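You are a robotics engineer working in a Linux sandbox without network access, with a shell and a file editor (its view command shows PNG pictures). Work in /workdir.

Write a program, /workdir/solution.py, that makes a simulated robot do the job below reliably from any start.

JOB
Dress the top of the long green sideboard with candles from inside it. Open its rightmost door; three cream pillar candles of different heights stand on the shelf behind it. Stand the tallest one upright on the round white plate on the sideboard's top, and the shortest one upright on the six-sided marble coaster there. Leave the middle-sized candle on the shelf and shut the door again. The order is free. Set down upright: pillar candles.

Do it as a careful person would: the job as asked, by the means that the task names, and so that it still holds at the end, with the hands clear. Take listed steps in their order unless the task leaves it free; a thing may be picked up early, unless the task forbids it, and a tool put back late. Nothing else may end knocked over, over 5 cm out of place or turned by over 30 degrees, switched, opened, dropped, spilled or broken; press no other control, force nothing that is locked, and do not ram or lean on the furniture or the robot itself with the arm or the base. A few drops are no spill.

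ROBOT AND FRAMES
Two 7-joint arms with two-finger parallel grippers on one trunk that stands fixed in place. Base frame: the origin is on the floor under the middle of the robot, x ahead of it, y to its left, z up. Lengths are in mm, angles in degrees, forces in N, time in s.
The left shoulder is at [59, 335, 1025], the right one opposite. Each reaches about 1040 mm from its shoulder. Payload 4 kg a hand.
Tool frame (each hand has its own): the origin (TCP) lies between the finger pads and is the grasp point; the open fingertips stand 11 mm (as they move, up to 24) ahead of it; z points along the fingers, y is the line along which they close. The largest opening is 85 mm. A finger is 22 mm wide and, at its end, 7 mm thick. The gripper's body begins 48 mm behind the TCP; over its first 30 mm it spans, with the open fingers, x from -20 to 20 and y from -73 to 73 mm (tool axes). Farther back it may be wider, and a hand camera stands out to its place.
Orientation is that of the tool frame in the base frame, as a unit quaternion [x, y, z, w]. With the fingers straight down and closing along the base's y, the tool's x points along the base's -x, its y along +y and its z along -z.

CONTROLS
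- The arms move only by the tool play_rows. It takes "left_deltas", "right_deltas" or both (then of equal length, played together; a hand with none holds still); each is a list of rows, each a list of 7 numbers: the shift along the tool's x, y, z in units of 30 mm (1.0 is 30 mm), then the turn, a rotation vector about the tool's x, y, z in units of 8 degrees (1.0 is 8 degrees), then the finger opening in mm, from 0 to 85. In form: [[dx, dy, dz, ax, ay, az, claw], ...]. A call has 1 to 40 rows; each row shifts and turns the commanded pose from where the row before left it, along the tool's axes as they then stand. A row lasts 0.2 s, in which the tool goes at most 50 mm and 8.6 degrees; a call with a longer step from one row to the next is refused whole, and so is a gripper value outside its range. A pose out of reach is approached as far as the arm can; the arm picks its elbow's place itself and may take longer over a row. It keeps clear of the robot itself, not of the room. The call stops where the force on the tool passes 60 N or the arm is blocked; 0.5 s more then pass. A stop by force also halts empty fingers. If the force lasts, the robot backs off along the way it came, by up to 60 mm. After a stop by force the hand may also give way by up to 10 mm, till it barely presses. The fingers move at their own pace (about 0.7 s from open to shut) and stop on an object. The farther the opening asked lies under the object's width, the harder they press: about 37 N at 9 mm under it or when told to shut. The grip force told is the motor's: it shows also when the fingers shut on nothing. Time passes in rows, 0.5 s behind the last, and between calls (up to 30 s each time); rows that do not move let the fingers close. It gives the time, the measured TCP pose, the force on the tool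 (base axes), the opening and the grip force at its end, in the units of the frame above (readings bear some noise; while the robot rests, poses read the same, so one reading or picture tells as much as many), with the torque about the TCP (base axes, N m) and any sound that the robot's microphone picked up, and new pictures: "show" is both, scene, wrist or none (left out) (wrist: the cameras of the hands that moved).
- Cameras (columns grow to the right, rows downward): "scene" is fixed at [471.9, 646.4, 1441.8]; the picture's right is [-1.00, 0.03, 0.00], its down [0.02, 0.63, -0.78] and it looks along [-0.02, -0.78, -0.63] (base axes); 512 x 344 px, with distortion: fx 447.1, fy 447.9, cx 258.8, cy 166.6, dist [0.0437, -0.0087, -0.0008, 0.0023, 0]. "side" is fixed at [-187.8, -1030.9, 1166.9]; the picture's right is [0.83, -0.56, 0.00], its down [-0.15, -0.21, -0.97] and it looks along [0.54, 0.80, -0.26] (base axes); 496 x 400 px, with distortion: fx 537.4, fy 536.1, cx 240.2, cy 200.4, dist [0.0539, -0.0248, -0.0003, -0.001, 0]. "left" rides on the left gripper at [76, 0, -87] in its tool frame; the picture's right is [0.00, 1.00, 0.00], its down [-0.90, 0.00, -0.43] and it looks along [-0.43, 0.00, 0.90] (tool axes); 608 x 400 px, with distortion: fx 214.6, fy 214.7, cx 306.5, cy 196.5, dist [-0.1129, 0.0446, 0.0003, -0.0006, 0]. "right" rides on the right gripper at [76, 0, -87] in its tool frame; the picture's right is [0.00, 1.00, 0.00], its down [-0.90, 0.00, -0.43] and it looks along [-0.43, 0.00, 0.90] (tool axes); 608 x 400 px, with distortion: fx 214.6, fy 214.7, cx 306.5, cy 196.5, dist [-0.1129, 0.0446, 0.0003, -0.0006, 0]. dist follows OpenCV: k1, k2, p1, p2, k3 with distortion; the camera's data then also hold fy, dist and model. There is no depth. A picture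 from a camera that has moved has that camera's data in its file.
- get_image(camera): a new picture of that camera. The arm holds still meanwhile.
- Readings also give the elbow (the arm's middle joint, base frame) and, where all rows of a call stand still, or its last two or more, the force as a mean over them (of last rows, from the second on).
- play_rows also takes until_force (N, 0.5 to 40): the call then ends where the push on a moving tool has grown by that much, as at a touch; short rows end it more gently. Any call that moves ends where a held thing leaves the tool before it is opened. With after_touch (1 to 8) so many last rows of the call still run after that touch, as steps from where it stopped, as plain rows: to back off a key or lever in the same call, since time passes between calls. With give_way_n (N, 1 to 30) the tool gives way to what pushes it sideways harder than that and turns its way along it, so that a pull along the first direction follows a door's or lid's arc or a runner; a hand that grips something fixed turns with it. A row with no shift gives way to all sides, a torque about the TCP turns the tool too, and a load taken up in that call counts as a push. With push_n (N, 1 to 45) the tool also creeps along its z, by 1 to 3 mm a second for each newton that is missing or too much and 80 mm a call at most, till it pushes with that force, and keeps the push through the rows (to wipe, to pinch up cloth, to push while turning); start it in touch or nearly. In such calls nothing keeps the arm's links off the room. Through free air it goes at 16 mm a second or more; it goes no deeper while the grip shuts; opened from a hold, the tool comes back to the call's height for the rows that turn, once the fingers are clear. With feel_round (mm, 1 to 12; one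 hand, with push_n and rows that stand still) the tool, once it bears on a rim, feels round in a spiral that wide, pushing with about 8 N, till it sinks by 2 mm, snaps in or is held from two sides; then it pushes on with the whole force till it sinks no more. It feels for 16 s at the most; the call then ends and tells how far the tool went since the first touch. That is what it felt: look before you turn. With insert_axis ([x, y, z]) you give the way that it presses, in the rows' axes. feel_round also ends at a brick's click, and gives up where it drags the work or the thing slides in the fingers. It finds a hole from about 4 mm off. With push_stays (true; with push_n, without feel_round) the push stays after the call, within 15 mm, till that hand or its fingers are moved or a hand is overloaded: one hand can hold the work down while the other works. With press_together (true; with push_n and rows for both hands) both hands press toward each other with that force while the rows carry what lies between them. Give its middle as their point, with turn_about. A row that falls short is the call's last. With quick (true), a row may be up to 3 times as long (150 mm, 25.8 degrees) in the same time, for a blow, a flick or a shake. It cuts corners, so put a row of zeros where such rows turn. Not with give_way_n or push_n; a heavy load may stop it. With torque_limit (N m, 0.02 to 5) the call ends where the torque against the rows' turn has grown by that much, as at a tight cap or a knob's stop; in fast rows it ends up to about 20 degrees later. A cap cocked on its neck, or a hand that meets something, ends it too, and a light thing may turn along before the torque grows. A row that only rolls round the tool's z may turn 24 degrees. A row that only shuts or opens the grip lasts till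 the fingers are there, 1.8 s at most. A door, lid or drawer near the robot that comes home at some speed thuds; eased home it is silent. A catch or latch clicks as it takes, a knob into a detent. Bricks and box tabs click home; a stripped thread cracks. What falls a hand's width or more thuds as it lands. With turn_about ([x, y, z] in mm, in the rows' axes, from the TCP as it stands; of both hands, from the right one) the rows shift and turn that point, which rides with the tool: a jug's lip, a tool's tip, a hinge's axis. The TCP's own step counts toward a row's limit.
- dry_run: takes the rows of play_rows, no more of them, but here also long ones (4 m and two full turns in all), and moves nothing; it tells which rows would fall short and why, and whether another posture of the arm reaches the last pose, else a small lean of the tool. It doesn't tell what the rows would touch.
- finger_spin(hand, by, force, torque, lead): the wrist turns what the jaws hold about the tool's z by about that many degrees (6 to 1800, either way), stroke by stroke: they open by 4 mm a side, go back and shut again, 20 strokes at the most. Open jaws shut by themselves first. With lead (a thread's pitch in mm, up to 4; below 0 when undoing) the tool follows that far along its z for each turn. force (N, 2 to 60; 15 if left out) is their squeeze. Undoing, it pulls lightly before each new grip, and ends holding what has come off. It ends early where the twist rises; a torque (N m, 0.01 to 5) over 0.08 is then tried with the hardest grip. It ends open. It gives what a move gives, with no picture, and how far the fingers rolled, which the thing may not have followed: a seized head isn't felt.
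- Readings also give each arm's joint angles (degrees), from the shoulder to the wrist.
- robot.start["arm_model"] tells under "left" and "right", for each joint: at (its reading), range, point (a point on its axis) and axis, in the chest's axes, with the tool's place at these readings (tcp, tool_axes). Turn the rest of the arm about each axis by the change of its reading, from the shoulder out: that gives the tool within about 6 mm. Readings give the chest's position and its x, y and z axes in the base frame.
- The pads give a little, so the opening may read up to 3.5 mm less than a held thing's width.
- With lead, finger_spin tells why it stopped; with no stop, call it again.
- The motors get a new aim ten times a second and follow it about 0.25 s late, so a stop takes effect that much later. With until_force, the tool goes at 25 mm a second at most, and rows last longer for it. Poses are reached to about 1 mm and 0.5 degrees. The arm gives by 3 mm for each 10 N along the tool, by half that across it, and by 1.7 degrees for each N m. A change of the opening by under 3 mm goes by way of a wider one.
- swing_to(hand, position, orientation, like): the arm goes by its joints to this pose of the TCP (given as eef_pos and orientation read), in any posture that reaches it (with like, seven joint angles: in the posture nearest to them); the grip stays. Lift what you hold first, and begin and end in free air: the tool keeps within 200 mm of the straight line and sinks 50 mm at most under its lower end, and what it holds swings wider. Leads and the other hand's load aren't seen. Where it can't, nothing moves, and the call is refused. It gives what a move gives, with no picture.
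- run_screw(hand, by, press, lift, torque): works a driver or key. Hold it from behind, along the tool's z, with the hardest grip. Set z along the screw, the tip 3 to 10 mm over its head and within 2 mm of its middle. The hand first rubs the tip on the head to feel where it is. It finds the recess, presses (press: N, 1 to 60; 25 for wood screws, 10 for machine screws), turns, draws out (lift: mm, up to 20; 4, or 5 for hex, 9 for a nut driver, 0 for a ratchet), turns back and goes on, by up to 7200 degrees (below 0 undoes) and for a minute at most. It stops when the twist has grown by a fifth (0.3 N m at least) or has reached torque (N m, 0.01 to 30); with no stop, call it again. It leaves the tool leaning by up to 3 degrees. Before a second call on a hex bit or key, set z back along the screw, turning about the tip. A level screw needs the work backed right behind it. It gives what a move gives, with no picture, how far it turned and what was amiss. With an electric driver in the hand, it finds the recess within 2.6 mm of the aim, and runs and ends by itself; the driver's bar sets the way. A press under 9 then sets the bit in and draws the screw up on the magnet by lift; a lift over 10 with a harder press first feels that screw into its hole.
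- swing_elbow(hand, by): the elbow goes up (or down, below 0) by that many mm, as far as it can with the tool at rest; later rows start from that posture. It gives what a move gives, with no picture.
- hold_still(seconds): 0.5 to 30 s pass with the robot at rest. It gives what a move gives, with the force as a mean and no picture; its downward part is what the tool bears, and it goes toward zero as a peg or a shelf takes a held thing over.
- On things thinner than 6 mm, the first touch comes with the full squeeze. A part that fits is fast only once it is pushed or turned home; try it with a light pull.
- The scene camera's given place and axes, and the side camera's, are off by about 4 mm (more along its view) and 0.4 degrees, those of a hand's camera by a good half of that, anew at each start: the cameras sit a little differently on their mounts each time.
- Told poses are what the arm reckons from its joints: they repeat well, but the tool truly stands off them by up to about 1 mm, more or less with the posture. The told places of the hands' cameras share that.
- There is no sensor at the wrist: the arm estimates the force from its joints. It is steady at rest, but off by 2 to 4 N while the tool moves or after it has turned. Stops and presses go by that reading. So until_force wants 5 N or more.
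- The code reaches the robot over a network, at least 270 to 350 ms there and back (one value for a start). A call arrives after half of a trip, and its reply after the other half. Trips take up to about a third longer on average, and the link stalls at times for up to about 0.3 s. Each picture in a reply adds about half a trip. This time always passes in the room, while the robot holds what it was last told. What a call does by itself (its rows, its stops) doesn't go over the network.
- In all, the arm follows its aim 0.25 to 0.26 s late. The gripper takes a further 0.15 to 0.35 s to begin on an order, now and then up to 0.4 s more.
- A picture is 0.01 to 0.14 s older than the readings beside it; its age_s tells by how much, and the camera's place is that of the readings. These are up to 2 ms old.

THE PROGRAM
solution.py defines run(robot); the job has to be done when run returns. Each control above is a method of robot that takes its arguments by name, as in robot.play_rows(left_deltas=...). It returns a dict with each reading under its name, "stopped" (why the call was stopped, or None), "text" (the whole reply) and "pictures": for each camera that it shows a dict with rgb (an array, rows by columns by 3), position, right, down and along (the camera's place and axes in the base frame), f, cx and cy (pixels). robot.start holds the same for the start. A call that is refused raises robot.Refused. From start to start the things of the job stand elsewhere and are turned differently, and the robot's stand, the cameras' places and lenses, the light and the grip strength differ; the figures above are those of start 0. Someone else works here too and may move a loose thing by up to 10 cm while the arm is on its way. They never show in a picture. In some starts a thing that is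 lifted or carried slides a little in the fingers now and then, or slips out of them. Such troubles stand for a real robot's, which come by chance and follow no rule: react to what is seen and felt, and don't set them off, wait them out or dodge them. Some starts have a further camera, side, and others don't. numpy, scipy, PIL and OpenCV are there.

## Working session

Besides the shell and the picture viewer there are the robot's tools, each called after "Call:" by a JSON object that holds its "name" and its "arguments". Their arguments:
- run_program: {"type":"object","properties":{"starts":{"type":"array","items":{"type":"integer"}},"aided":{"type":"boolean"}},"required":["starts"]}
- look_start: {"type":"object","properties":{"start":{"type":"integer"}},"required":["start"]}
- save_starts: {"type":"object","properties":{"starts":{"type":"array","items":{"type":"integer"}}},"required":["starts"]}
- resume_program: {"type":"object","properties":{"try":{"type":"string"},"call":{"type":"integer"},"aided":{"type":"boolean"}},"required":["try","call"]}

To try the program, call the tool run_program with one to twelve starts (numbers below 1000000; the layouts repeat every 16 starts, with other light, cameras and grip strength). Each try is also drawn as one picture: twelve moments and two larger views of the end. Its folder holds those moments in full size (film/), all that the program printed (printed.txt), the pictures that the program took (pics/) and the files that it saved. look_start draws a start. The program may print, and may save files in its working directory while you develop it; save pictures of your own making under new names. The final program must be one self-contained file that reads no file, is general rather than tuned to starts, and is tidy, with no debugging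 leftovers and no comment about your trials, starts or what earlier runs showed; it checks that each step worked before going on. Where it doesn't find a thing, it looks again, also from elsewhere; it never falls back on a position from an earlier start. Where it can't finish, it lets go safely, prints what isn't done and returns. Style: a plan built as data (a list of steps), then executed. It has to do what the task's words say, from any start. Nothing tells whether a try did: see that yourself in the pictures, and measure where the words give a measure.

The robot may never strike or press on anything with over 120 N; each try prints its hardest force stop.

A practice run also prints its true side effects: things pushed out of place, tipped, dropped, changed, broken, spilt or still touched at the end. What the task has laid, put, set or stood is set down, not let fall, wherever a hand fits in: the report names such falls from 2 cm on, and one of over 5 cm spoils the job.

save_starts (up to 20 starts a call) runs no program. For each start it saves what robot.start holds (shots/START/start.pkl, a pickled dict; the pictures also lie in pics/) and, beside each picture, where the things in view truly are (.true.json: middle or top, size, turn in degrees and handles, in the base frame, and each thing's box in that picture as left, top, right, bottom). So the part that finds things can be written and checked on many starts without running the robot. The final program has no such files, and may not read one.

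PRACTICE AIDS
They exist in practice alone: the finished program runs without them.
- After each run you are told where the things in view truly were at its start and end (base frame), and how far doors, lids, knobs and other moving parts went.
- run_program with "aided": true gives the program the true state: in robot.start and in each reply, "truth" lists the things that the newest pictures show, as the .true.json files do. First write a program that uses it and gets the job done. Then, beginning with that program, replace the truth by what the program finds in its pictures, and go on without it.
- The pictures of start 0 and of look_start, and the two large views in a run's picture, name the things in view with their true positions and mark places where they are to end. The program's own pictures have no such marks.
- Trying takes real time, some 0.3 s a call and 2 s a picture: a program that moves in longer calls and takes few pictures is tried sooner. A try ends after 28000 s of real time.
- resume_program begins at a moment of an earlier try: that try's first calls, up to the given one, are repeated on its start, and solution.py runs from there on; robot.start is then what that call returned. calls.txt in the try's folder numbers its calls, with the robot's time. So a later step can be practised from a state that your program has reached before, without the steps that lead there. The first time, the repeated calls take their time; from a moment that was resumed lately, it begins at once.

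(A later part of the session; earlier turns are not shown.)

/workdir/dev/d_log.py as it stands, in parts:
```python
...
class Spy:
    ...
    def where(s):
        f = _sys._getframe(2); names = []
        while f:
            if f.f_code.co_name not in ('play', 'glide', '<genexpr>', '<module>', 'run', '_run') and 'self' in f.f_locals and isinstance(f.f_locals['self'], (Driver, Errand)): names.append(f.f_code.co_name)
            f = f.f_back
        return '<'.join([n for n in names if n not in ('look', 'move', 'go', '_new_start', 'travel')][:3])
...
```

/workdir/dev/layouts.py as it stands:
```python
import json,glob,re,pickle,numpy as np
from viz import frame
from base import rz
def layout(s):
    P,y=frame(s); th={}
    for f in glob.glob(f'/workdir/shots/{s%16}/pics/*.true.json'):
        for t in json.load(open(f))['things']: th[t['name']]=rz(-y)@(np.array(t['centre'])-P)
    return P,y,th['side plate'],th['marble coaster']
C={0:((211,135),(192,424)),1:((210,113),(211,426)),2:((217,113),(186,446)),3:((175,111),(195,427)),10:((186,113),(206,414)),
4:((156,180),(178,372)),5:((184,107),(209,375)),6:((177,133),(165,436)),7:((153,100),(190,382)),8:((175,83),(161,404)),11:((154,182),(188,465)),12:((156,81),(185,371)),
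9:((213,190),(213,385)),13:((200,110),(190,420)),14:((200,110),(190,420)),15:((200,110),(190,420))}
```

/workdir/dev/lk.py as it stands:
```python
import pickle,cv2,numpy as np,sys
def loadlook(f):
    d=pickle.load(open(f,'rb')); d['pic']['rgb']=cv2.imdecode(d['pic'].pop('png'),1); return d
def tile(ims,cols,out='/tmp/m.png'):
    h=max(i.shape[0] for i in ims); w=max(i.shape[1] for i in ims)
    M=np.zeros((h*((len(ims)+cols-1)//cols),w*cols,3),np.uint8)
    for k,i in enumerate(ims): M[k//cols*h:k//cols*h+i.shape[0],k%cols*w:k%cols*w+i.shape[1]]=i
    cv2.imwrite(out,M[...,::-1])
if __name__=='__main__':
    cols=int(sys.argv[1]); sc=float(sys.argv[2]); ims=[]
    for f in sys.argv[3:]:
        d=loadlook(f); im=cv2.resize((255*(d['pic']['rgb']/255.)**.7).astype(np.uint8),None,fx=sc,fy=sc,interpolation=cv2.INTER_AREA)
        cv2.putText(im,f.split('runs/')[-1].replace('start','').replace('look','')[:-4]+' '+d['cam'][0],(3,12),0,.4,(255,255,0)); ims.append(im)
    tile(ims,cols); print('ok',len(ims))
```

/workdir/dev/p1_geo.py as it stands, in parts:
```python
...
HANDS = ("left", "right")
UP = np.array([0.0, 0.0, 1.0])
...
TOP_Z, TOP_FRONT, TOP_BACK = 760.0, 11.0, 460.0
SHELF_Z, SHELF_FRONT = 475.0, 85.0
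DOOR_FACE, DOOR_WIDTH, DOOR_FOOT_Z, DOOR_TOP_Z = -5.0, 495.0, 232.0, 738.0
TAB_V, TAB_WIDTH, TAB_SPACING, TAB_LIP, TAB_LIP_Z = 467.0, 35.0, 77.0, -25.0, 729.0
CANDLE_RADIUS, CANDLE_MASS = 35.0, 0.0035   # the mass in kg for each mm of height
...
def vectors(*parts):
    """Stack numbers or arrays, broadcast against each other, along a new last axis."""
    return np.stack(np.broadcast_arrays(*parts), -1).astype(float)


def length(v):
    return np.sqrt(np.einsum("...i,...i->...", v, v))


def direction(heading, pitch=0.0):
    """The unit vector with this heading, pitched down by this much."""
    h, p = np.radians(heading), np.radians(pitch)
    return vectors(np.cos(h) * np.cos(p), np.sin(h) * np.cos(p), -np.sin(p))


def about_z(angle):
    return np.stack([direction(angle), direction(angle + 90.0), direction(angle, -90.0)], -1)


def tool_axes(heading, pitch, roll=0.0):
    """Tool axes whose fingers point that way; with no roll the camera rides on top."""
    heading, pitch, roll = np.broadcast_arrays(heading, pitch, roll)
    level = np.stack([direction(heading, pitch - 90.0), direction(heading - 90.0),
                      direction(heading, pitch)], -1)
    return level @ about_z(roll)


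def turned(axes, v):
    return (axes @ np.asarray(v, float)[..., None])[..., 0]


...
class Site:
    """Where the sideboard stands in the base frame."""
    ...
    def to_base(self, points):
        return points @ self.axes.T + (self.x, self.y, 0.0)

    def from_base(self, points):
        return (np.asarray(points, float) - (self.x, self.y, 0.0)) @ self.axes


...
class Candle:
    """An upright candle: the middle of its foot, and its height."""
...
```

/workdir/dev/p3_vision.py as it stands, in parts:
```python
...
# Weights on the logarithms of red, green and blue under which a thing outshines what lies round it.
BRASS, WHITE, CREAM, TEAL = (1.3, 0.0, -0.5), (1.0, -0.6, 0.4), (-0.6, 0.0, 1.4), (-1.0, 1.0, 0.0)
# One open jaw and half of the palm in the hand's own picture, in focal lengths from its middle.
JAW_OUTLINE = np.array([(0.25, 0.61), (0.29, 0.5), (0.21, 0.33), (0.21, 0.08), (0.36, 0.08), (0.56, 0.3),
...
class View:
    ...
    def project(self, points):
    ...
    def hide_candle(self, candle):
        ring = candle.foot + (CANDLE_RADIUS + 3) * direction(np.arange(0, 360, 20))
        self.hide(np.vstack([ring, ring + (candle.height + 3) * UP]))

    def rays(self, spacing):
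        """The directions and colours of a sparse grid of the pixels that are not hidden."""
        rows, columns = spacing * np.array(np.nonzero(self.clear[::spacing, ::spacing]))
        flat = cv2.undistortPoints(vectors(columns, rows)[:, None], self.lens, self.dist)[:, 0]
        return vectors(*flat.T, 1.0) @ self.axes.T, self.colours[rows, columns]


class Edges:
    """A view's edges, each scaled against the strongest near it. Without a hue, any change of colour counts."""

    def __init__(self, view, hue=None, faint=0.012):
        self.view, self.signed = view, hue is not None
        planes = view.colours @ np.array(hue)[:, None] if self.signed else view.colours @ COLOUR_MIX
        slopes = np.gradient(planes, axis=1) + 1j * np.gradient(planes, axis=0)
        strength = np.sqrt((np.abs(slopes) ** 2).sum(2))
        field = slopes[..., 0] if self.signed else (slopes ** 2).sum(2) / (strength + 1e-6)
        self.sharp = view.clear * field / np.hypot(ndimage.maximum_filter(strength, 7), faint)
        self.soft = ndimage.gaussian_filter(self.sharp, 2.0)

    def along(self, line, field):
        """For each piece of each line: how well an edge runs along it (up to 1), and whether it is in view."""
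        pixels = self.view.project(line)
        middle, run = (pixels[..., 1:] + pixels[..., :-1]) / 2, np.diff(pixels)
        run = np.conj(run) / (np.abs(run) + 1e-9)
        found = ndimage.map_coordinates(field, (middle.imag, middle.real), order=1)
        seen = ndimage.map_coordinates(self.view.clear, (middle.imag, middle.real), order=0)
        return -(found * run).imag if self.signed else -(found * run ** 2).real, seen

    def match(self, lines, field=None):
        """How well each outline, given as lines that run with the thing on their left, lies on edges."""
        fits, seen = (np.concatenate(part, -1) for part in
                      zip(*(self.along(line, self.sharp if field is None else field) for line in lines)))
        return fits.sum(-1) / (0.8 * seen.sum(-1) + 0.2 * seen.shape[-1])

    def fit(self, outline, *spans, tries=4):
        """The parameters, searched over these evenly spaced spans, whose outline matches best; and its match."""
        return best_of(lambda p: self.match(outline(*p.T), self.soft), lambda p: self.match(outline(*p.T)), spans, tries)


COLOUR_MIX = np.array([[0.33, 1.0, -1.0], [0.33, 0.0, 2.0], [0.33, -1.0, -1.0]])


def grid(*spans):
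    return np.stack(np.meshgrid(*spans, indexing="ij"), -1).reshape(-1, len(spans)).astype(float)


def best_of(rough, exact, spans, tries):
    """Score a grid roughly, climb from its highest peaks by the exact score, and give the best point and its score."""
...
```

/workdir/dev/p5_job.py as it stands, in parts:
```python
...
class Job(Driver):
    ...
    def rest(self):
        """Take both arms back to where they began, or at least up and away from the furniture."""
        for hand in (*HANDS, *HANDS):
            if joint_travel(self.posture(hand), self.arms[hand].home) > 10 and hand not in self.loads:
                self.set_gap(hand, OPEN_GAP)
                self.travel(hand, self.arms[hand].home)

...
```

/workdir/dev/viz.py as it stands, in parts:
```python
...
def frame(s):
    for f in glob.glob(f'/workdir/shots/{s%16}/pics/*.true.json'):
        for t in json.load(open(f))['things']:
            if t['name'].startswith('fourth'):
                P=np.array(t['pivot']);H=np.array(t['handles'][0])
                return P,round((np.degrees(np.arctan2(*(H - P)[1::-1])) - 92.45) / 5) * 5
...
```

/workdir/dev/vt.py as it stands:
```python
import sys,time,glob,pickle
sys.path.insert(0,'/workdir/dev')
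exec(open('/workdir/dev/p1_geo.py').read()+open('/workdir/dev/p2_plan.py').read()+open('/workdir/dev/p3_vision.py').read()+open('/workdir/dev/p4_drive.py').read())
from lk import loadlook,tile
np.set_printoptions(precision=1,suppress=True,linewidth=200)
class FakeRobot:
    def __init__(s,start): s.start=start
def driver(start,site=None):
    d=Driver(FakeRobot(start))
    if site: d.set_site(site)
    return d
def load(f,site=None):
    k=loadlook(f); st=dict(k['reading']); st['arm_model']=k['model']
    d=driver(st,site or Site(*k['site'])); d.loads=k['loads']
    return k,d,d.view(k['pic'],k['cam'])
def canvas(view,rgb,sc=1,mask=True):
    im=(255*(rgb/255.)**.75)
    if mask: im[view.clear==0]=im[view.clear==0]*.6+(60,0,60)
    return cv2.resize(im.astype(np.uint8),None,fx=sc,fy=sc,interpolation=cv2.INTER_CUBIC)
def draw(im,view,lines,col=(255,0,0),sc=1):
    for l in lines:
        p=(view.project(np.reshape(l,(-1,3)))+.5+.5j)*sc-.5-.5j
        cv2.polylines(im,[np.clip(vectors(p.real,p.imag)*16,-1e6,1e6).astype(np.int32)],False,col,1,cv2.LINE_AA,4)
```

View /tmp/m.png

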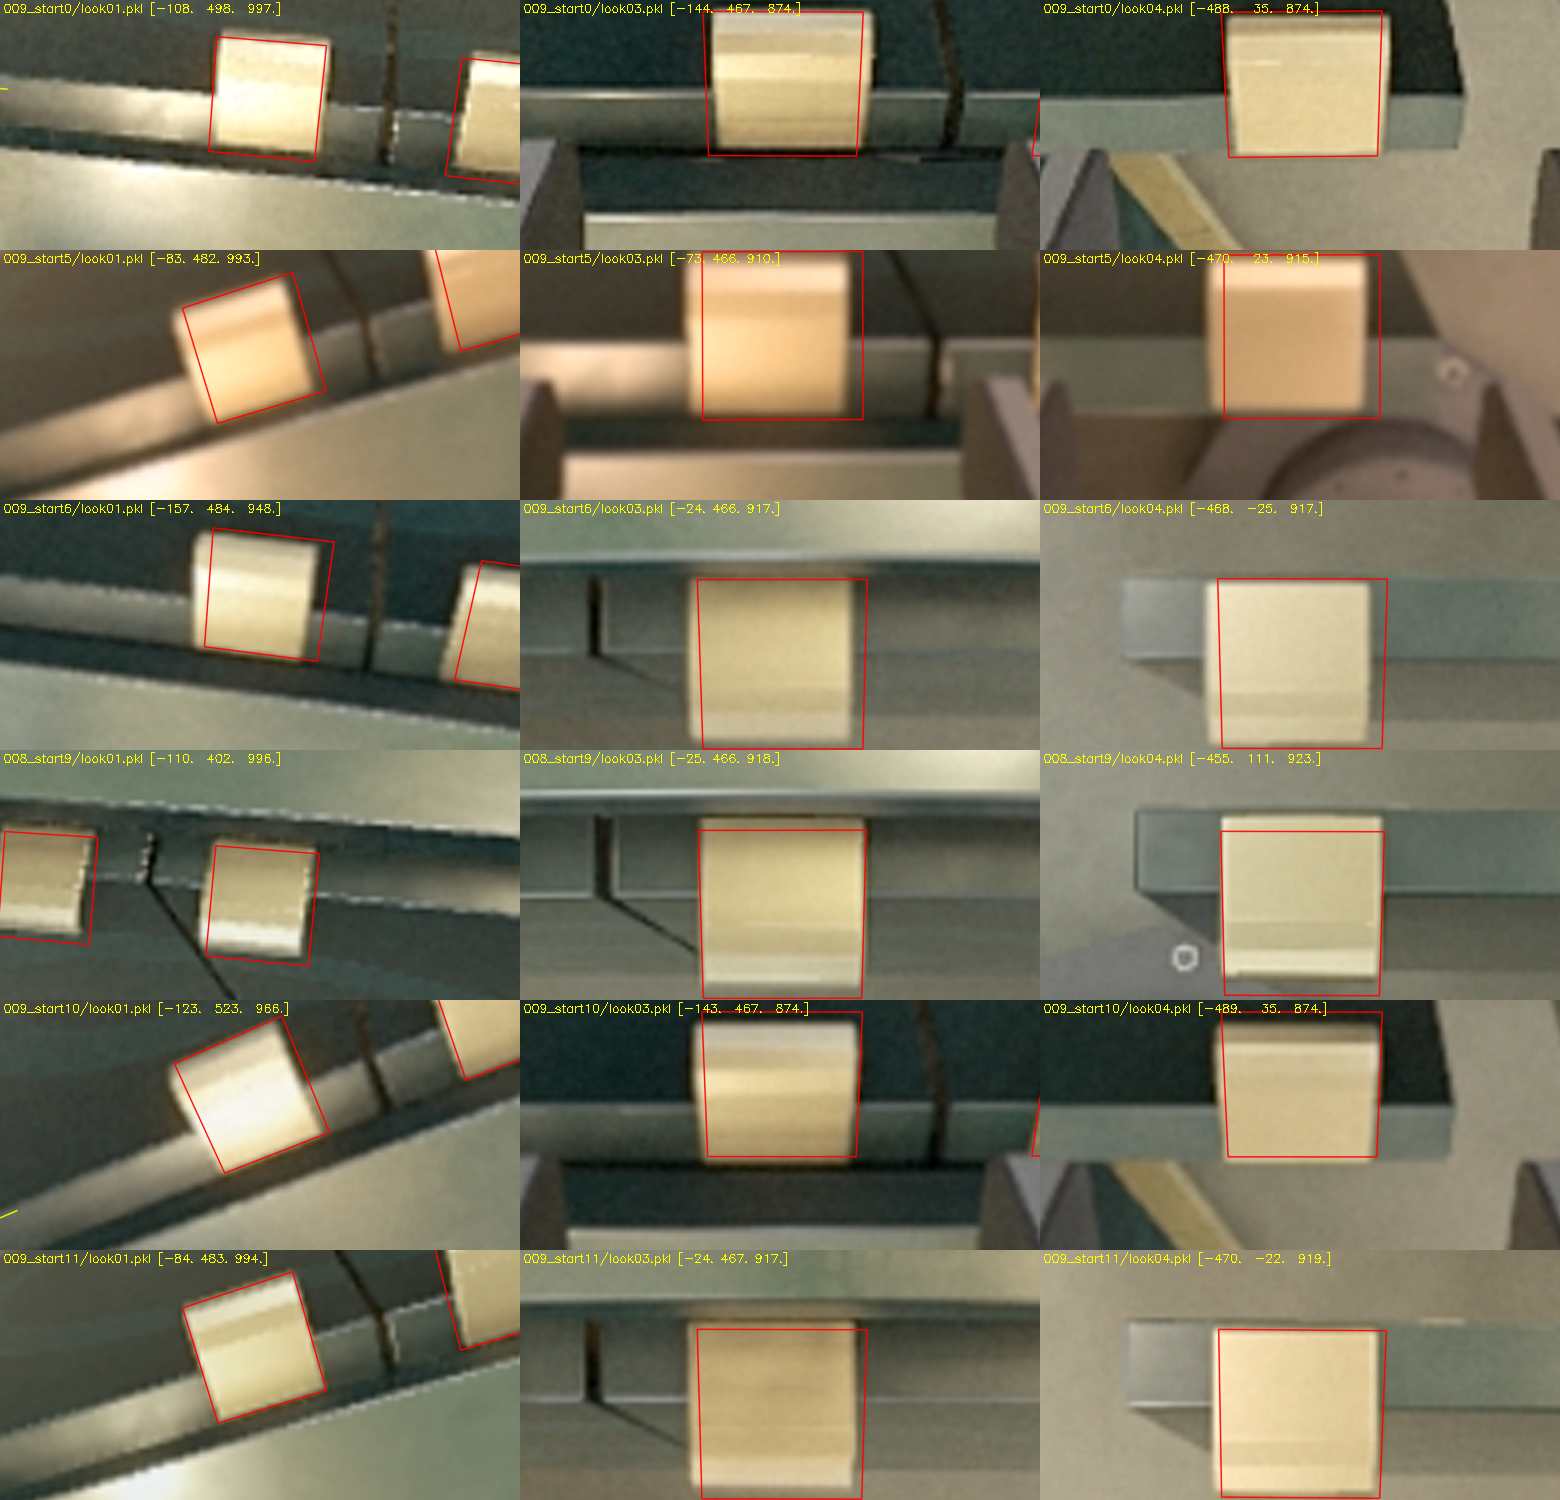

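```bash
cd /workdir/dev && python3 - <<'E'
p=open('p3_vision.py').read()
a=p.index('class Edges:')
p=p[:a]+'''class Edges:
    """A view's edges, each scaled against the strongest near it. Without a hue, any change of colour counts."""

    def __init__(self, view, hue=None):
        self.view, self.signed = view, hue is not None
        planes = view.colours @ np.transpose([hue] if self.signed else ANY_COLOUR)
        slopes = np.gradient(planes, axis=1) + 1j * np.gradient(planes, axis=0)
        strength = np.sqrt((np.abs(slopes) ** 2).sum(2))
        field = slopes[..., 0] if self.signed else (slopes ** 2).sum(2) / (strength + 1e-6)
        sharp = view.clear * field / np.hypot(ndimage.maximum_filter(strength, 7), FAINT)
        self.fields = {True: sharp, False: ndimage.gaussian_filter(sharp, 2.0)}

    def match(self, lines, exact=True):
        """How well each outline lies on edges, up to 1. Its lines run with the thing on their left."""
        total = seen = count = 0
        for line in lines:
            pixels = self.view.project(line)
            middle, run = (pixels[..., 1:] + pixels[..., :-1]) / 2, np.diff(pixels)
            run = np.conj(run) / (np.abs(run) + 1e-9)
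            found = ndimage.map_coordinates(self.fields[exact], (middle.imag, middle.real), order=1)
            total = total - ((found * run).imag if self.signed else (found * run ** 2).real).sum(-1)
            seen = seen + ndimage.map_coordinates(self.view.clear, (middle.imag, middle.real), order=0).sum(-1)
            count += middle.shape[-1]
        return total / (0.7 * seen + 0.3 * count)


def grid(*spans):
    return np.stack(np.meshgrid(*spans, indexing="ij"), -1).reshape(-1, len(spans)).astype(float)


def span(middle, reach, step):
    return middle + step * np.arange(-round(reach / step), round(reach / step) + 1)


def best_of(score, *spans, tries=4):
    """Score a grid roughly, climb from its highest peaks, and give the best point with its exact score."""
    points, steps = grid(*spans), np.array([values[1] - values[0] for values in spans], float)
    scores = np.concatenate([score(*part.T, False) for part in np.array_split(points, len(points) // 2000 + 1)])
    table = scores.reshape([len(values) for values in spans])
    peaks = np.flatnonzero(table == ndimage.maximum_filter(table, 3))
    best = points[peaks[np.argsort(-scores[peaks])[:tries]]]
    around = steps * grid(*[(0, -0.5, 0.5, -1, 1) if len(spans) < 4 else (0, -0.7, 0.7)] * len(spans))
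    for scale in (1, 0.6, 0.6, 0.3, 0.3, 0.15, 0.08):
        near = best[:, None] + scale * around
        scores = score(*near.reshape(-1, len(spans)).T, True).reshape(len(best), -1)
        best = near[np.arange(len(best)), scores.argmax(1)]
    SCORE[0] = scores.max()
    return best[scores.max(1).argmax()], scores.max()


def polygon(corners, pieces):
    """The line through these corners, each side cut into so many pieces."""
    shares = np.arange(pieces)[:, None] / pieces
    cuts = corners[..., :-1, None, :] + shares * np.diff(corners, axis=-2)[..., None, :]
    return np.concatenate([cuts.reshape(*corners.shape[:-2], -1, 3), corners[..., -1:, :]], -2)


def shifted(line, u, v, angle):
    """Copies of a line, each turned about the frame's upright axis and then shifted."""
    return line @ np.swapaxes(about_z(angle), -1, -2) + vectors(u, v, 0.0)[..., None, :]


def tab_outline(v):
    back, front, side = (10.5, v, DOOR_TOP_Z + 2), (TAB_LIP + 1, v, TAB_LIP_Z + 2), np.array([0, TAB_WIDTH / 2, 0])
    return polygon(np.array([back - side, back + side, front + side, front - side, back - side]), 5)


def find_site(views):
    """Roughly place the sideboard, facing the robot: where a box of its size best covers what is green."""
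    sights = []
    for view in views:
        rays, colours = view.rays(14)
        green = (colours - np.median(colours, 0)) @ GREEN
        sights.append((view.eye, rays, np.clip(10 * green - 1.1, -1, 1), np.clip(10 * green - 0.5, -0.4, 1)))

    def cover(ahead, aside, yaw, _):
        total, axes = 0.0, about_z(yaw)
        for eye, rays, as_side, as_top in sights:
            entries, exits = [], []
            for at, way, low, high in zip((eye @ axes - vectors(ahead, aside, 0.0)).T, (rays @ axes).T + 1e-9, *BODY):
                entries.append(np.minimum((low - at) / way, (high - at) / way))
                exits.append(np.maximum((low - at) / way, (high - at) / way))
            entry = np.maximum.reduce(entries)
            hit = (entry > 0) & (entry < np.minimum.reduce(exits))
            total = total + as_side @ (hit & (entries[2] < entry)) + as_top @ (hit & (entries[2] == entry))
        return total / sum(np.maximum(as_top, 0).sum() + 10 for *_, as_top in sights)

    (ahead, aside, yaw), share = best_of(cover, span(630, 300, 60), span(-350, 700, 70), span(0, 80, 8))
    return Site(*(about_z(yaw) @ (ahead, aside, 0.0))[:2], yaw) if share > 0.15 else None


def fit_site(view, reach=30.0):
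    """Place the sideboard exactly, by the tabs of its shut doors and the long edges of its front."""
    middle = np.array([0.0, TAB_V + TAB_SPACING / 2, 0.0])
    tabs = [tab_outline(v) for v in (-TAB_SPACING / 2, TAB_SPACING / 2)]
    rims = [vectors(u, np.linspace(-480, 480, 49), z) for u, z in ((TOP_FRONT, TOP_Z), (DOOR_FACE, DOOR_TOP_Z))]
    brass, edges = Edges(view, BRASS), Edges(view)

    def by_tabs(u, v, yaw, exact):
        return brass.match([shifted(tab, u, v, yaw) for tab in tabs], exact)

    def by_all(u, v, yaw, exact):
        return by_tabs(u, v, yaw, exact) + edges.match([shifted(rim, u, v, yaw) for rim in rims], exact)

    (u, v, yaw), match = best_of(by_tabs, span(0, reach, 5), span(middle[1], reach, 5), span(0, reach / 8, 4))
    if match < 0.5:
        return None
    (u, v, yaw), _ = best_of(by_all, span(u, 2, 1), span(v, 1, 1), span(yaw, 5, 0.4))
    SCORE[0] = match
    return Site(*view.site.to_base((u, v, 0.0) - about_z(yaw) @ middle)[:2], view.site.yaw + yaw)


def find_door(view):
    """The door's angle, by where its tab is."""
    brass, tab = Edges(view, BRASS), tab_outline(TAB_V)

    def score(angle, out, exact):
        return brass.match([shifted(tab, *(out * direction(angle + 90).T)[:2], angle)], exact) - (out / 25) ** 2

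    (angle, _), match = best_of(score, span(54, 56, 0.4), span(0, 4, 2))
    return max(angle, 0.0) if match > 0.5 else None


def find_stand(view, stand):
    """Where a stand lies on the top."""
    white = Edges(view, WHITE)
    sides = stand.corners or 48
    rim = polygon(stand.radius * direction(np.linspace(0, 360, sides + 1)) + stand.rim_z * UP, 48 // sides)
    spans = [span(TOP_BACK / 2, TOP_BACK / 2 - 20, 7), span(310, 290, 7)] + [span(24, 24, 12)] * bool(stand.corners)
    found, match = best_of(lambda u, v, *rest: white.match([shifted(rim, u, v, sum(rest[:-1]))], rest[-1]), *spans)
    return found[:2] if match > 0.5 else None


def candle_outline(eye, foot, height, axes=np.eye(3)):
    """A candle's silhouette as seen from the eye, and the near half of its top's rim."""
    to_eye = turned(np.swapaxes(axes, -1, -2), eye - foot)
    facing = np.degrees(np.arctan2(to_eye[:, 1], to_eye[:, 0]))[:, None]
    half = np.degrees(np.arccos(CANDLE_RADIUS / np.maximum(length(to_eye[:, :2]), CANDLE_RADIUS)))[:, None]
    rise, shares = np.reshape(height, (-1, 1, 1)) * UP, np.linspace(-1, 1, 15)
    near = CANDLE_RADIUS * direction(facing + half * shares)
    far = CANDLE_RADIUS * direction(facing + 180 + (180 - half) * shares)
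    upright = np.linspace(0.05, 0.95, 11)[:, None] * rise
    crown = np.where((to_eye[:, 2] > height)[:, None, None], far, near[:, ::-1])
    lines = [near, near[:, -1:] + upright, crown + rise, near[:, :1] + upright[:, ::-1], near + rise]
    return [foot[:, None] + line @ np.swapaxes(axes, -1, -2) for line in lines]


def find_shelf_candles(view):
    """All the upright candles on the shelf that the view shows."""
    found = []
    while len(found) < 4:
        cream = Edges(view, CREAM)

        def score(u, v, height, exact):
            return cream.match(candle_outline(view.eye, vectors(u, v, SHELF_Z), height)[:-1], exact)

        (u, v, height), match = best_of(score, span(255, 150, 12), span(320, 280, 8), span(110, 50, 10))
        SCORES.append(match)
        if match < 0.45:
            break
        found.append(Candle(u, v, SHELF_Z, height))
        view.hide_candle(found[-1])
    return found


def candle_match(view):
    """A score for candle outlines: paler than what lies round them, or at least of another colour."""
    cream, edges = Edges(view, CREAM), Edges(view)
    return lambda lines, exact: (cream.match(lines[:-1], exact) + 2 * edges.match(lines, exact)) / 3


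def fit_candle(view, guess):
    """The upright candle that stands about where one is expected."""
    match = candle_match(view)

    def score(u, v, height, exact):
        return match(candle_outline(view.eye, vectors(u, v, guess.z), height), exact)

    (u, v, height), match = best_of(score, span(guess.u, 21, 3), span(guess.v, 21, 3), span(guess.height, 6, 3))
    return Candle(u, v, guess.z, height) if match > 0.3 else None


def fit_grip(view, pose, grip, height):
    """How a candle sits between the fingers, which let it slide and tip in their own plane only."""
    (tcp, axes), match = pose, candle_match(view)

    def score(rise, ahead, pitch, aside, exact):
        upright = axes @ np.swapaxes(tool_axes(0.0, pitch, grip["roll"]), -1, -2)
        foot = tcp + turned(upright, vectors(ahead, aside, -rise))
        return match(candle_outline(view.eye, foot, height, upright), exact)

    (rise, ahead, pitch, _), match = best_of(score, span(grip["rise"] + 12, 24, 2), span(grip["ahead"] + 4, 16, 2),
                                             span(grip["pitch"], 12, 3), span(0, 2, 2))
    return {**grip, "rise": rise, "ahead": ahead, "pitch": pitch} if match > 0.3 else None


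BODY = (DOOR_FACE, -3.0, DOOR_FOOT_Z), (TOP_BACK, 2020.0, TOP_Z)
SCORE = [0]; SCORES = []
'''
p=p.replace("BRASS, WHITE, CREAM, TEAL =","BRASS, WHITE, CREAM, GREEN =")
p=p.replace("# One open jaw","ANY_COLOUR = (0.33, 0.33, 0.33), (1.0, 0.0, -1.0), (-0.7, 1.4, -0.7)\nFAINT = 0.012   # a slope of these, for each pixel, under which an edge counts less\n# One open jaw")
open('p3_vision.py','w').write(p)
E
cat > t_site.py <<'E'
exec(open('/workdir/dev/vt.py').read())
from layouts import frame
def err(T,S): return f"{T.from_base(S.to_base(np.array([0,TAB_V,0])))[:2]-(0,TAB_V)} {S.yaw-T.yaw:.1f}" if S else 'NONE'
for s in map(int,sys.argv[1:]):
    st=pickle.load(open(f'/workdir/shots/{s}/start.pkl','rb')); P,y=frame(s%16); T=Site(P[0],P[1],y)
    out=[]
    for cams in (('left','right'),('left','right','scene'),None):
        d=driver(st); views=[d.view(p,c) for c,p in st['pictures'].items() if not cams or c in cams]
        S=find_site(views); out.append('%.2f '%SCORE[0]+err(T,S))
    if S:
        d=driver(st,S)
        for c in ('left','right'): F=fit_site(d.view(st['pictures'][c],c),80); out.append('| %.2f '%SCORE[0]+err(T,F))
    print(s,y,*out,sep='  ')
E
export OMP_NUM_THREADS=1 OPENBLAS_NUM_THREADS=1; time (python3 t_site.py $(seq 0 15) 1017 1033 > /tmp/o1 & python3 t_site.py $(seq 1000 1015) 1049 1030 >/tmp/o2; wait); cat /tmp/o1 /tmp/o2
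```

```text
0  0  0.48 [ 7.2 12.4] -2.4  0.43 [-4.3  7.9] 0.3  0.57 [12.  12.2] -2.4  | 0.79 [-6.7  2.1] -0.3  | 0.70 [-5.2  1.9] 0.0
1  0  0.38 [-205.6   24.8] 0.3  0.47 [ 4.  17.9] -4.6  0.54 [22.   7.5] -3.1  | 0.70 [-2.6 -0.3] -0.2  | 0.74 [-7.2 -1.3] -0.0
2  0  0.32 [ 3.9 31.3] -2.5  0.40 [4.3 8.4] -2.8  0.35 [ 5.8 14.9] -4.0  | 0.77 [-0.8 -1.7] -0.1  | 0.74 [-3.4 -1.8] -0.2
3  0  0.43 [-4.4 17.6] -2.2  0.34 [ 1.3 12.7] -2.5  0.52 [ 2.  29.6] -2.2  | 0.76 [-5.1 -1.8] 0.2  | 0.74 [-0.6 -2.7] -0.2
4  45  0.22 [1.9 0.2] -0.7  0.42 [ 0.8 10.7] -1.3  0.48 [ 0.8 10.7] -1.3  | 0.83 [ 0.6 -2.7] -0.3  | 0.74 [-3.6  0.7] -0.4
5  45  0.40 [-69.6 -11.7] 7.4  0.40 [-6.7 -0.1] 1.5  0.59 [-7.6 -2.8] 1.7  | 0.80 [-4.  -3.1] -0.2  | 0.55 [-5.   1.7] -0.4
6  45  0.25 [-391.8  472.2] 11.1  0.30 [-0.  15.5] -0.4  0.44 [-0.  15.5] -0.4  | 0.82 [-2.2  0.1] 0.1  | 0.69 [-9.4 -4.9] -0.4
7  45  0.30 [-22.7  -5.5] 3.8  0.33 [-17.7  46.1] -0.7  0.30 [-10.3  34.1] -4.3  | 0.80 [-1.7 -2.2] -0.0  | 0.69 [-3. -3.] -0.5
8  45  0.37 [-37.    5.3] 3.0  0.48 [-32.5  -1.9] 7.6  0.56 [-13.6   5.1] -0.4  | 0.81 [-4.4 -3.1] 0.4  | 0.67 [-8.  -0.9] 0.1
9  -45  0.60 [2.8 3.7] -4.0  0.71 [ 8.8 -8.5] 0.1  0.73 [ 2.3 -4.1] -0.6  | 0.67 [-1.1 -1.3] -0.7  | 0.39 NONE
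10  0  0.51 [11. 10.] -2.8  0.37 [-6.3  7. ] -0.4  0.59 [-2.4 -7.8] -0.3  | 0.66 [-3.1 -2.1] -0.1  | 0.73 [-0.9  5.6] -0.2
11  45  0.35 [-209.4  -54.6] 29.3  0.46 [-3.  27.5] -0.1  0.38 [-3.9  5.8] -0.4  | 0.80 [-3.7 -1.5] -0.1  | 0.72 [-4.6 -1.5] -0.0
12  45  0.42 [-0.3 10.4] -1.9  0.28 [-5.6 28. ] -3.2  0.24 [-6.7 49.3] -6.0  | 0.82 [-1.5 -0.9] -0.2  | 0.63 [-0.4  3.9] -0.6
13  0  0.35 [-15.9  -1.4] 0.5  0.31 [-13.2  18.3] 0.3  0.53 [-15.    0.6] 0.2  | 0.71 [-4.3 -2.4] 0.0  | 0.71 [-0.6  5.1] -0.5
14  45  0.35 [-30.3 -20.2] 2.4  0.29 [ -6.8 -14.2] -1.3  0.46 [  1.6 -12.5] -3.4  | 0.79 [-3.3  0.2] -0.1  | 0.74 [-3.5  2.5] 0.1
15  0  0.49 [-3.   0.5] 0.0  0.42 [ 3.3 -3.2] -0.3  0.49 [3.4 1. ] -0.1  | 0.74 [-3.  -2.6] 0.2  | 0.70 [-5.3  2. ] -0.3
1017  -45  0.61 [ 6.2 -6.4] -0.5  0.57 [-24.3  -3.7] 1.6  0.69 [-24.3  -2. ] 1.6  | 0.65 [-1.4  2.3] 0.1  | 0.26 NONE
1033  -45  0.70 [ 2. -9.] -0.2  0.56 [-1.1 -7.3] -0.5  0.52 [-19.7 -19.9] 3.9  | 0.65 [-0.9 -4. ] -0.3  | 0.21 NONE
1000  45  0.40 [-43.2   6.1] 3.8  0.35 [-49.4  42.7] -11.5  0.51 [-3.8 -3.2] -1.6  | 0.81 [-2.  -0.7] 0.3  | 0.68 [-9.4 -4.7] -0.0
1001  -45  0.64 [  3.  -14.5] 0.3  0.68 [  3.4 -13.4] 0.1  0.75 [  5.7 -13.1] -0.3  | 0.31 NONE  | 0.19 NONE
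1002  0  0.36 [-3.9 -0.1] 0.3  0.21 [-3.9 -6.4] 0.3  0.37 [-3.9 -6.4] 0.3  | 0.74 [-4.6  1.1] 0.3  | 0.71 [-5.5 -3.2] 0.1
1003  45  0.34 [ 2.5 -4.3] 0.2  0.40 [13.2 -3.2] -0.7  0.53 [ 6.  -4.5] 0.5  | 0.84 [-0.4 -3.7] 0.3  | 0.65 [-5.9  2.4] -0.7
1004  45  0.42 [ 1.1 -9.4] 0.0  0.31 [0.4 5.5] -2.5  0.24 [-3.9 26.1] -4.8  | 0.81 [-1.9  1.6] 0.1  | 0.72 [-4.  -1.4] -0.4
1005  0  0.43 [ 3.  -6.4] 0.3  0.47 [3.9 9.5] 0.0  0.60 [3.9 9.5] 0.0  | 0.76 [-5.  -1.5] 0.2  | 0.73 [-2.2  0.8] -0.4
1006  45  0.28 [-22.8   1.5] 0.6  0.39 [430.5   9.6] -85.4  0.52 [-6.9 10.2] -1.9  | 0.79 [-2.9 -3.4] -0.2  | 0.47 NONE
1007  0  0.46 [6.3 7.3] -0.7  0.49 [7.3 4.2] -0.4  0.58 [6.5 9.6] -0.6  | 0.71 [-5.  -2.8] -0.2  | 0.72 [-0.2 -4.2] -0.4
1008  0  0.37 [9.8 2.5] -3.0  0.10 NONE  0.31 [9.3 2.2] -3.1  | 0.61 [-0.  -3.7] -0.4  | 0.74 [-1.7  0.8] -0.2
1009  0  0.39 [-5.2 12. ] -1.9  0.49 [-5.1 32. ] -3.4  0.57 [-6.9 13.8] -1.6  | 0.73 [-3.2 -2.9] -0.1  | 0.70 [-4.8  2. ] -0.4
1010  0  0.41 [-22.4  23.9] -2.4  0.37 [-22.4  23.9] -2.4  0.36 [-22.3  25.6] -2.4  | 0.70 [-6.1  0.3] -0.2  | 0.73 [-6.6 -3.6] -0.2
1011  0  0.48 [-8.8  9.6] -1.3  0.57 [ 1.1 -6.5] -0.6  0.65 [ 0.9 -2.6] -0.8  | 0.65 [-4.3 -4. ] -0.1  | 0.74 [-6.3 -7.4] 0.2
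1012  45  0.29 [ 4.6 38.3] -4.0  0.32 [ 4.1 45.8] -3.5  0.45 [ 4.  44.1] -3.5  | 0.83 [-2.1  1. ] -0.1  | 0.68 [-2.2  3.4] -0.4
1013  45  0.18 [-162.5  -51.3] 24.7  0.10 NONE  0.30 [ 0.7 33.6] -1.5  | 0.81 [-2.2  1.1] -0.1  | 0.70 [-5.7 -4.3] -0.6
1014  45  0.27 [-30.6   3.9] 2.9  0.17 [-29.3  12.9] 2.7  0.35 [-16.5  66.4] -0.6  | 0.78 [-2.6 -0.7] -0.3  | 0.65 [-4.5  3.3] -0.4
1015  45  0.51 [-25.8  -3.6] 3.8  0.49 [-24.4  36. ] -2.6  0.61 [-26.   -4.2] -2.5  | 0.82 [-1.4 -1.1] 0.4  | 0.65 [-9.4 -1.2] -0.4
1049  -45  0.57 [12.2  4. ] 0.4  0.56 [-7.8 15.9] -2.0  0.68 [-7.6 16.3] -2.1  | 0.34 NONE  | 0.23 NONE
1030  45  0.30 [-10.7  13. ] -1.9  0.21 [-10.6  20.8] -1.0  0.41 [-14.9  10.3] -2.5  | 0.78 [-2.8  1.9] -0.1  | 0.66 [-4.6 -2.9] -0.2
real	2m26.604s
user	4m11.930s
sys	0m33.524s
```

```bash
cd /workdir/dev && cat > /tmp/a.py <<'E'
exec(open('/workdir/dev/vt.py').read())
from layouts import frame
views=[]
for s in list(range(16))+list(range(1000,1016)):
    st=pickle.load(open(f'/workdir/shots/{s}/start.pkl','rb')); P,y=frame(s%16); d=driver(st,Site(P[0],P[1],y))
    views+=[d.view(st['pictures'][c],c) for c in HANDS]
for f in glob.glob('/workdir/runs/00[89]*/look0[13].pkl'): views.append(load(f)[2])
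rows={k:[] for k in ('back','front','right','left','top','door','end')}
for v in views:
    br,ed=Edges(v,BRASS),Edges(v)
    t=tab_outline(TAB_V)
    if br.match([shifted(t,*grid(span(0,6,1),span(0,6,1)).T,np.zeros(169))]).max()<.6: continue
    parts={'back':(br,t[0:6],0),'left':(br,t[5:11],1),'front':(br,t[10:16],0),'right':(br,t[15:],1),
      'top':(ed,vectors(11,np.linspace(200,800,40),760),0),'door':(ed,vectors(-5,np.linspace(200,800,40),738),0),'end':(ed,vectors(np.linspace(20,300,30),-3,760),1)}
    for k,(e,l,ax) in parts.items():
        o=np.arange(-9,9,.1); sh=np.zeros((len(o),3)); sh[:,ax]=o
        sc=e.match([l+sh[:,None]])
        if sc.max()>.45: rows[k].append((o[sc.argmax()],(v.eye[ax]-l[:,ax].mean())/(v.eye[2]-l[0,2]),sc.max()))
for k,r in rows.items():
    r=np.array(r); A=np.c_[np.ones(len(r)),-r[:,1]]; c=np.linalg.lstsq(A,r[:,0],rcond=None)[0]
    print(k,len(r),'offset %.1f dz %.1f'%tuple(c),'rms %.1f'%np.std(r[:,0]-A@c),'score %.2f'%r[:,2].mean(),'slopes',r[:,1].min().round(1),r[:,1].max().round(1))
E
export OMP_NUM_THREADS=1 OPENBLAS_NUM_THREADS=1; python3 /tmp/a.py
```

```text
back 93 offset -1.1 dz 1.8 rms 2.1 score 0.88 slopes -1.2 0.1
front 93 offset -1.4 dz -3.7 rms 2.2 score 0.90 slopes -1.0 0.3
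right 93 offset -2.0 dz 0.7 rms 2.5 score 0.79 slopes -1.2 0.5
left 91 offset 0.1 dz 3.5 rms 2.1 score 0.79 slopes -1.3 0.4
top 93 offset -2.0 dz -2.4 rms 2.4 score 0.76 slopes -1.4 0.1
door 73 offset 2.2 dz -8.0 rms 3.8 score 0.55 slopes -1.0 0.2
end 21 offset 0.8 dz -1.3 rms 3.2 score 0.71 slopes 0.0 2.6
```

```bash
cd /workdir/dev && python3 - <<'E'
p=open('p3_vision.py').read()
a=p.index('def tab_outline(v):'); b=p.index('def find_door(view):')
p=p[:a]+'''def tab_outline(v, pieces=5):
    back, lip, side = (10.0, v, DOOR_TOP_Z + 3), (TAB_LIP, v, TAB_LIP_Z - 1), np.array([0, TAB_WIDTH / 2 + 1, 0])
    return polygon(np.array([back - side, back + side, lip + side, lip - side, back - side]), pieces)


def find_site(view, spans):
    """Place the sideboard by the tabs of its last two doors and its top's front edge.

    The spans are searched for the point midway between the tabs and for the turn of the view's frame.
    """
    brass, edges = Edges(view, BRASS), Edges(view)
    front = vectors(TOP_FRONT - 2, np.linspace(-480, 480, 49), TOP_Z - 2.5)

    def by_tabs(u, v, yaw, exact):
        tabs = (tab_outline(side * TAB_SPACING / 2, 5 if exact else 1) for side in (-1, 1))
        return brass.match([shifted(tab, u, v, yaw) for tab in tabs], exact)

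    def by_all(u, v, yaw, exact):
        return (2 * by_tabs(u, v, yaw, exact) + edges.match([shifted(front, u, v, yaw)], exact)) / 3

    (u, v, yaw), _ = best_of(by_tabs, *spans, tries=12)
    (u, v, yaw), match = best_of(by_all, span(u, 2, 2), span(v, 2, 2), span(yaw, 6, 0.4))
    origin = view.site.to_base((u, v, 0.0) - (TAB_V + TAB_SPACING / 2) * direction(yaw + 90))
    return Site(*origin[:2], view.site.yaw + yaw) if match > 0.5 else None


'''+p[b:]
a=p.index('    def rays(self'); b=p.index('class Edges:')
p=p[:a].rstrip()+'\n\n\n'+p[b:]
p=p.replace("BRASS, WHITE, CREAM, GREEN = (1.3, 0.0, -0.5), (1.0, -0.6, 0.4), (-0.6, 0.0, 1.4), (-1.0, 1.0, 0.0)","BRASS, WHITE, CREAM = (1.3, 0.0, -0.5), (1.0, -0.6, 0.4), (-0.6, 0.0, 1.4)")
p=p.replace("BODY = (DOOR_FACE, -3.0, DOOR_FOOT_Z), (TOP_BACK, 2020.0, TOP_Z)\n","")
open('p3_vision.py','w').write(p)
E
cat > t_site.py <<'E'
exec(open('/workdir/dev/vt.py').read())
from layouts import frame
def err(T,S): return f"{T.from_base(S.to_base(np.array([0,TAB_V,0])))[:2]-(0,TAB_V)} {S.yaw-T.yaw:.1f}" if S else 'NONE'
for s in map(int,sys.argv[1:]):
    st=pickle.load(open(f'/workdir/shots/{s}/start.pkl','rb')); P,y=frame(s%16); T=Site(P[0],P[1],y)
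    out=[]; d=driver(st); t=time.time()
    for c in ('left','right','scene'):
        S=find_site(d.view(st['pictures'][c],c),(span(600,400,9),span(50,600,9),span(0,75,15))); out.append('| %.2f '%SCORE[0]+err(T,S))
    print(s,y,*out,'%.0fs'%(time.time()-t),sep=' ')
E
export OMP_NUM_THREADS=1 OPENBLAS_NUM_THREADS=1; time (python3 t_site.py $(seq 0 15) 1017 1033 > /tmp/o1 & python3 t_site.py $(seq 1000 1015) 1049 1030 >/tmp/o2; wait); cat /tmp/o1 /tmp/o2
```

```text
0 0 | 0.84 [-3.3  1.9] -0.1 | 0.72 [-2.1  4. ] 0.0 | 0.58 [-0.4 -3.6] 0.1 2s
1 0 | 0.81 [1.3 1. ] -0.0 | 0.71 [-4.7  0.9] -0.0 | 0.78 [13.4 -1. ] -0.1 2s
2 0 | 0.83 [ 2.2 -1.9] -0.1 | 0.75 [-0.9  0.6] -0.1 | 0.75 [-1.5 -8.1] 0.1 1s
3 0 | 0.82 [-2.3 -1.5] 0.1 | 0.75 [ 1.5 -0.1] 0.1 | 0.65 [ 1.1 -9.9] -0.0 1s
4 45 | 0.76 [ 1.4 -2.5] -0.3 | 0.74 [-0.5  2.2] -0.4 | 0.78 [-7.4 11.9] 0.0 1s
5 45 | 0.78 [-2.2 -2.9] -0.3 | 0.46 NONE | 0.60 [0.3 1.9] -0.5 1s
6 45 | 0.66 [-1.3 -0.3] 0.0 | 0.76 [-5.8 -4.5] -0.4 | 0.74 [ 8.6 15.6] -0.0 1s
7 45 | 0.75 [-0.2 -2.2] -0.1 | 0.77 [ 0.3 -2.6] -0.6 | 0.77 [ 2.2 15.1] 0.2 2s
8 45 | 0.77 [-3.6 -3. ] -0.0 | 0.74 [-4.2 -0.5] 0.1 | 0.71 [-11.9   5.1] -0.2 2s
9 -45 | 0.71 [2.9 0.8] -0.6 | 0.31 NONE | 0.80 [13.6  8.2] 0.3 2s
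10 0 | 0.77 [ 1.2 -1.7] 0.1 | 0.71 [1.8 8.1] -0.0 | 0.71 [ -3.6 -13.3] -0.1 2s
11 45 | 0.69 [-2.9 -1.8] -0.0 | 0.78 [-1.2 -1.1] 0.0 | 0.79 [-1.5 12.7] -0.2 2s
12 45 | 0.73 [-0.5 -1. ] -0.2 | 0.59 [2.3 6.3] -0.4 | 0.59 [ 4.5 19.4] -0.1 2s
13 0 | 0.77 [-0.7 -1.7] 0.1 | 0.72 [2.6 5.7] -0.2 | 0.72 [12.  -3.9] -0.1 2s
14 45 | 0.78 [-1.9 -0.1] -0.1 | 0.75 [-0.3  3.1] 0.1 | 0.69 [12.8  6.6] -0.5 2s
15 0 | 0.81 [ 0.5 -1.5] 0.3 | 0.74 [-2.2  3.5] -0.1 | 0.69 [ 6.2 23.4] -0.0 2s
1017 -45 | 0.68 [2.6 3. ] 0.4 | 0.31 NONE | 0.74 [  7.8 -12.8] -0.2 2s
1033 -45 | 0.70 [ 3.6 -1.8] -0.2 | 0.39 NONE | 0.80 [7.1 3.3] -0.5 2s
1000 45 | 0.76 [-0.6 -0.7] -0.0 | 0.73 [-5.6 -3.5] 0.1 | 0.73 [ 9.6 18.7] -0.2 2s
1001 -45 | 0.36 NONE | 0.26 NONE | 0.78 [ 4.9 -1.9] 0.5 2s
1002 0 | 0.83 [-1.2  1.9] 0.3 | 0.77 [-2.2 -1.4] 0.2 | 0.69 [-4.6 -7.5] -0.1 2s
1003 45 | 0.74 [ 0.7 -3.9] 0.3 | 0.68 [-2.3  4. ] -0.5 | 0.75 [10.8 14.9] -0.1 2s
1004 45 | 0.75 [-0.7  1.6] 0.1 | 0.73 [-0.9 -0.3] -0.4 | 0.72 [-7.3 -2.8] 0.2 1s
1005 0 | 0.79 [-2.2 -2. ] 0.1 | 0.75 [1.2 1.9] -0.4 | 0.76 [-5.2 -3.8] -0.2 1s
1006 45 | 0.78 [-1.8 -3.1] -0.2 | 0.34 NONE | 0.70 [-6.8 19.3] 0.3 2s
1007 0 | 0.81 [-1.4 -2.7] -0.2 | 0.69 [ 2.3 -1.1] -0.1 | 0.79 [1.  2.9] 0.1 2s
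1008 0 | 0.72 [ 3.5 -2.4] -0.4 | 0.73 [1.2 2.4] -0.2 | 0.67 [-1.6 17.1] -0.1 2s
1009 0 | 0.81 [-0.  -2.9] -0.2 | 0.77 [-1.8  2.8] -0.3 | 0.78 [-8.   4.1] 0.6 2s
1010 0 | 0.80 [-2.7  0.3] -0.2 | 0.75 [-4.6 -1.9] 0.1 | 0.72 [ 3.  -2.1] -0.1 2s
1011 0 | 0.76 [-1.2 -3. ] -0.1 | 0.75 [-3.3 -6.1] 0.3 | 0.76 [-7.   2.4] -0.6 2s
1012 45 | 0.77 [-0.9  0.9] -0.1 | 0.73 [1.1 4.7] -0.4 | 0.74 [ 4.1 17.7] -0.5 2s
1013 45 | 0.75 [-1.4  1.1] -0.1 | 0.73 [-2.4 -2.8] -0.5 | 0.73 [ 1.9 -4. ] 0.1 3s
1014 45 | 0.76 [-0.8 -2. ] -0.3 | 0.73 [-0.5  3.6] -0.4 | 0.75 [7.7 6.9] -0.1 3s
1015 45 | 0.75 [-0.3 -1. ] 0.0 | 0.74 [-5.4 -0.6] -0.3 | 0.75 [-5.3 15.8] -0.2 2s
1049 -45 | 0.36 NONE | 0.27 NONE | 0.77 [ 0.3 -2.5] -0.2 2s
1030 45 | 0.72 [-1.3  1.5] -0.2 | 0.76 [-1.1 -2.3] -0.2 | 0.60 [ 8.8 -8.3] -0.3 3s
real	0m36.631s
user	1m4.775s
sys	0m1.939s
```

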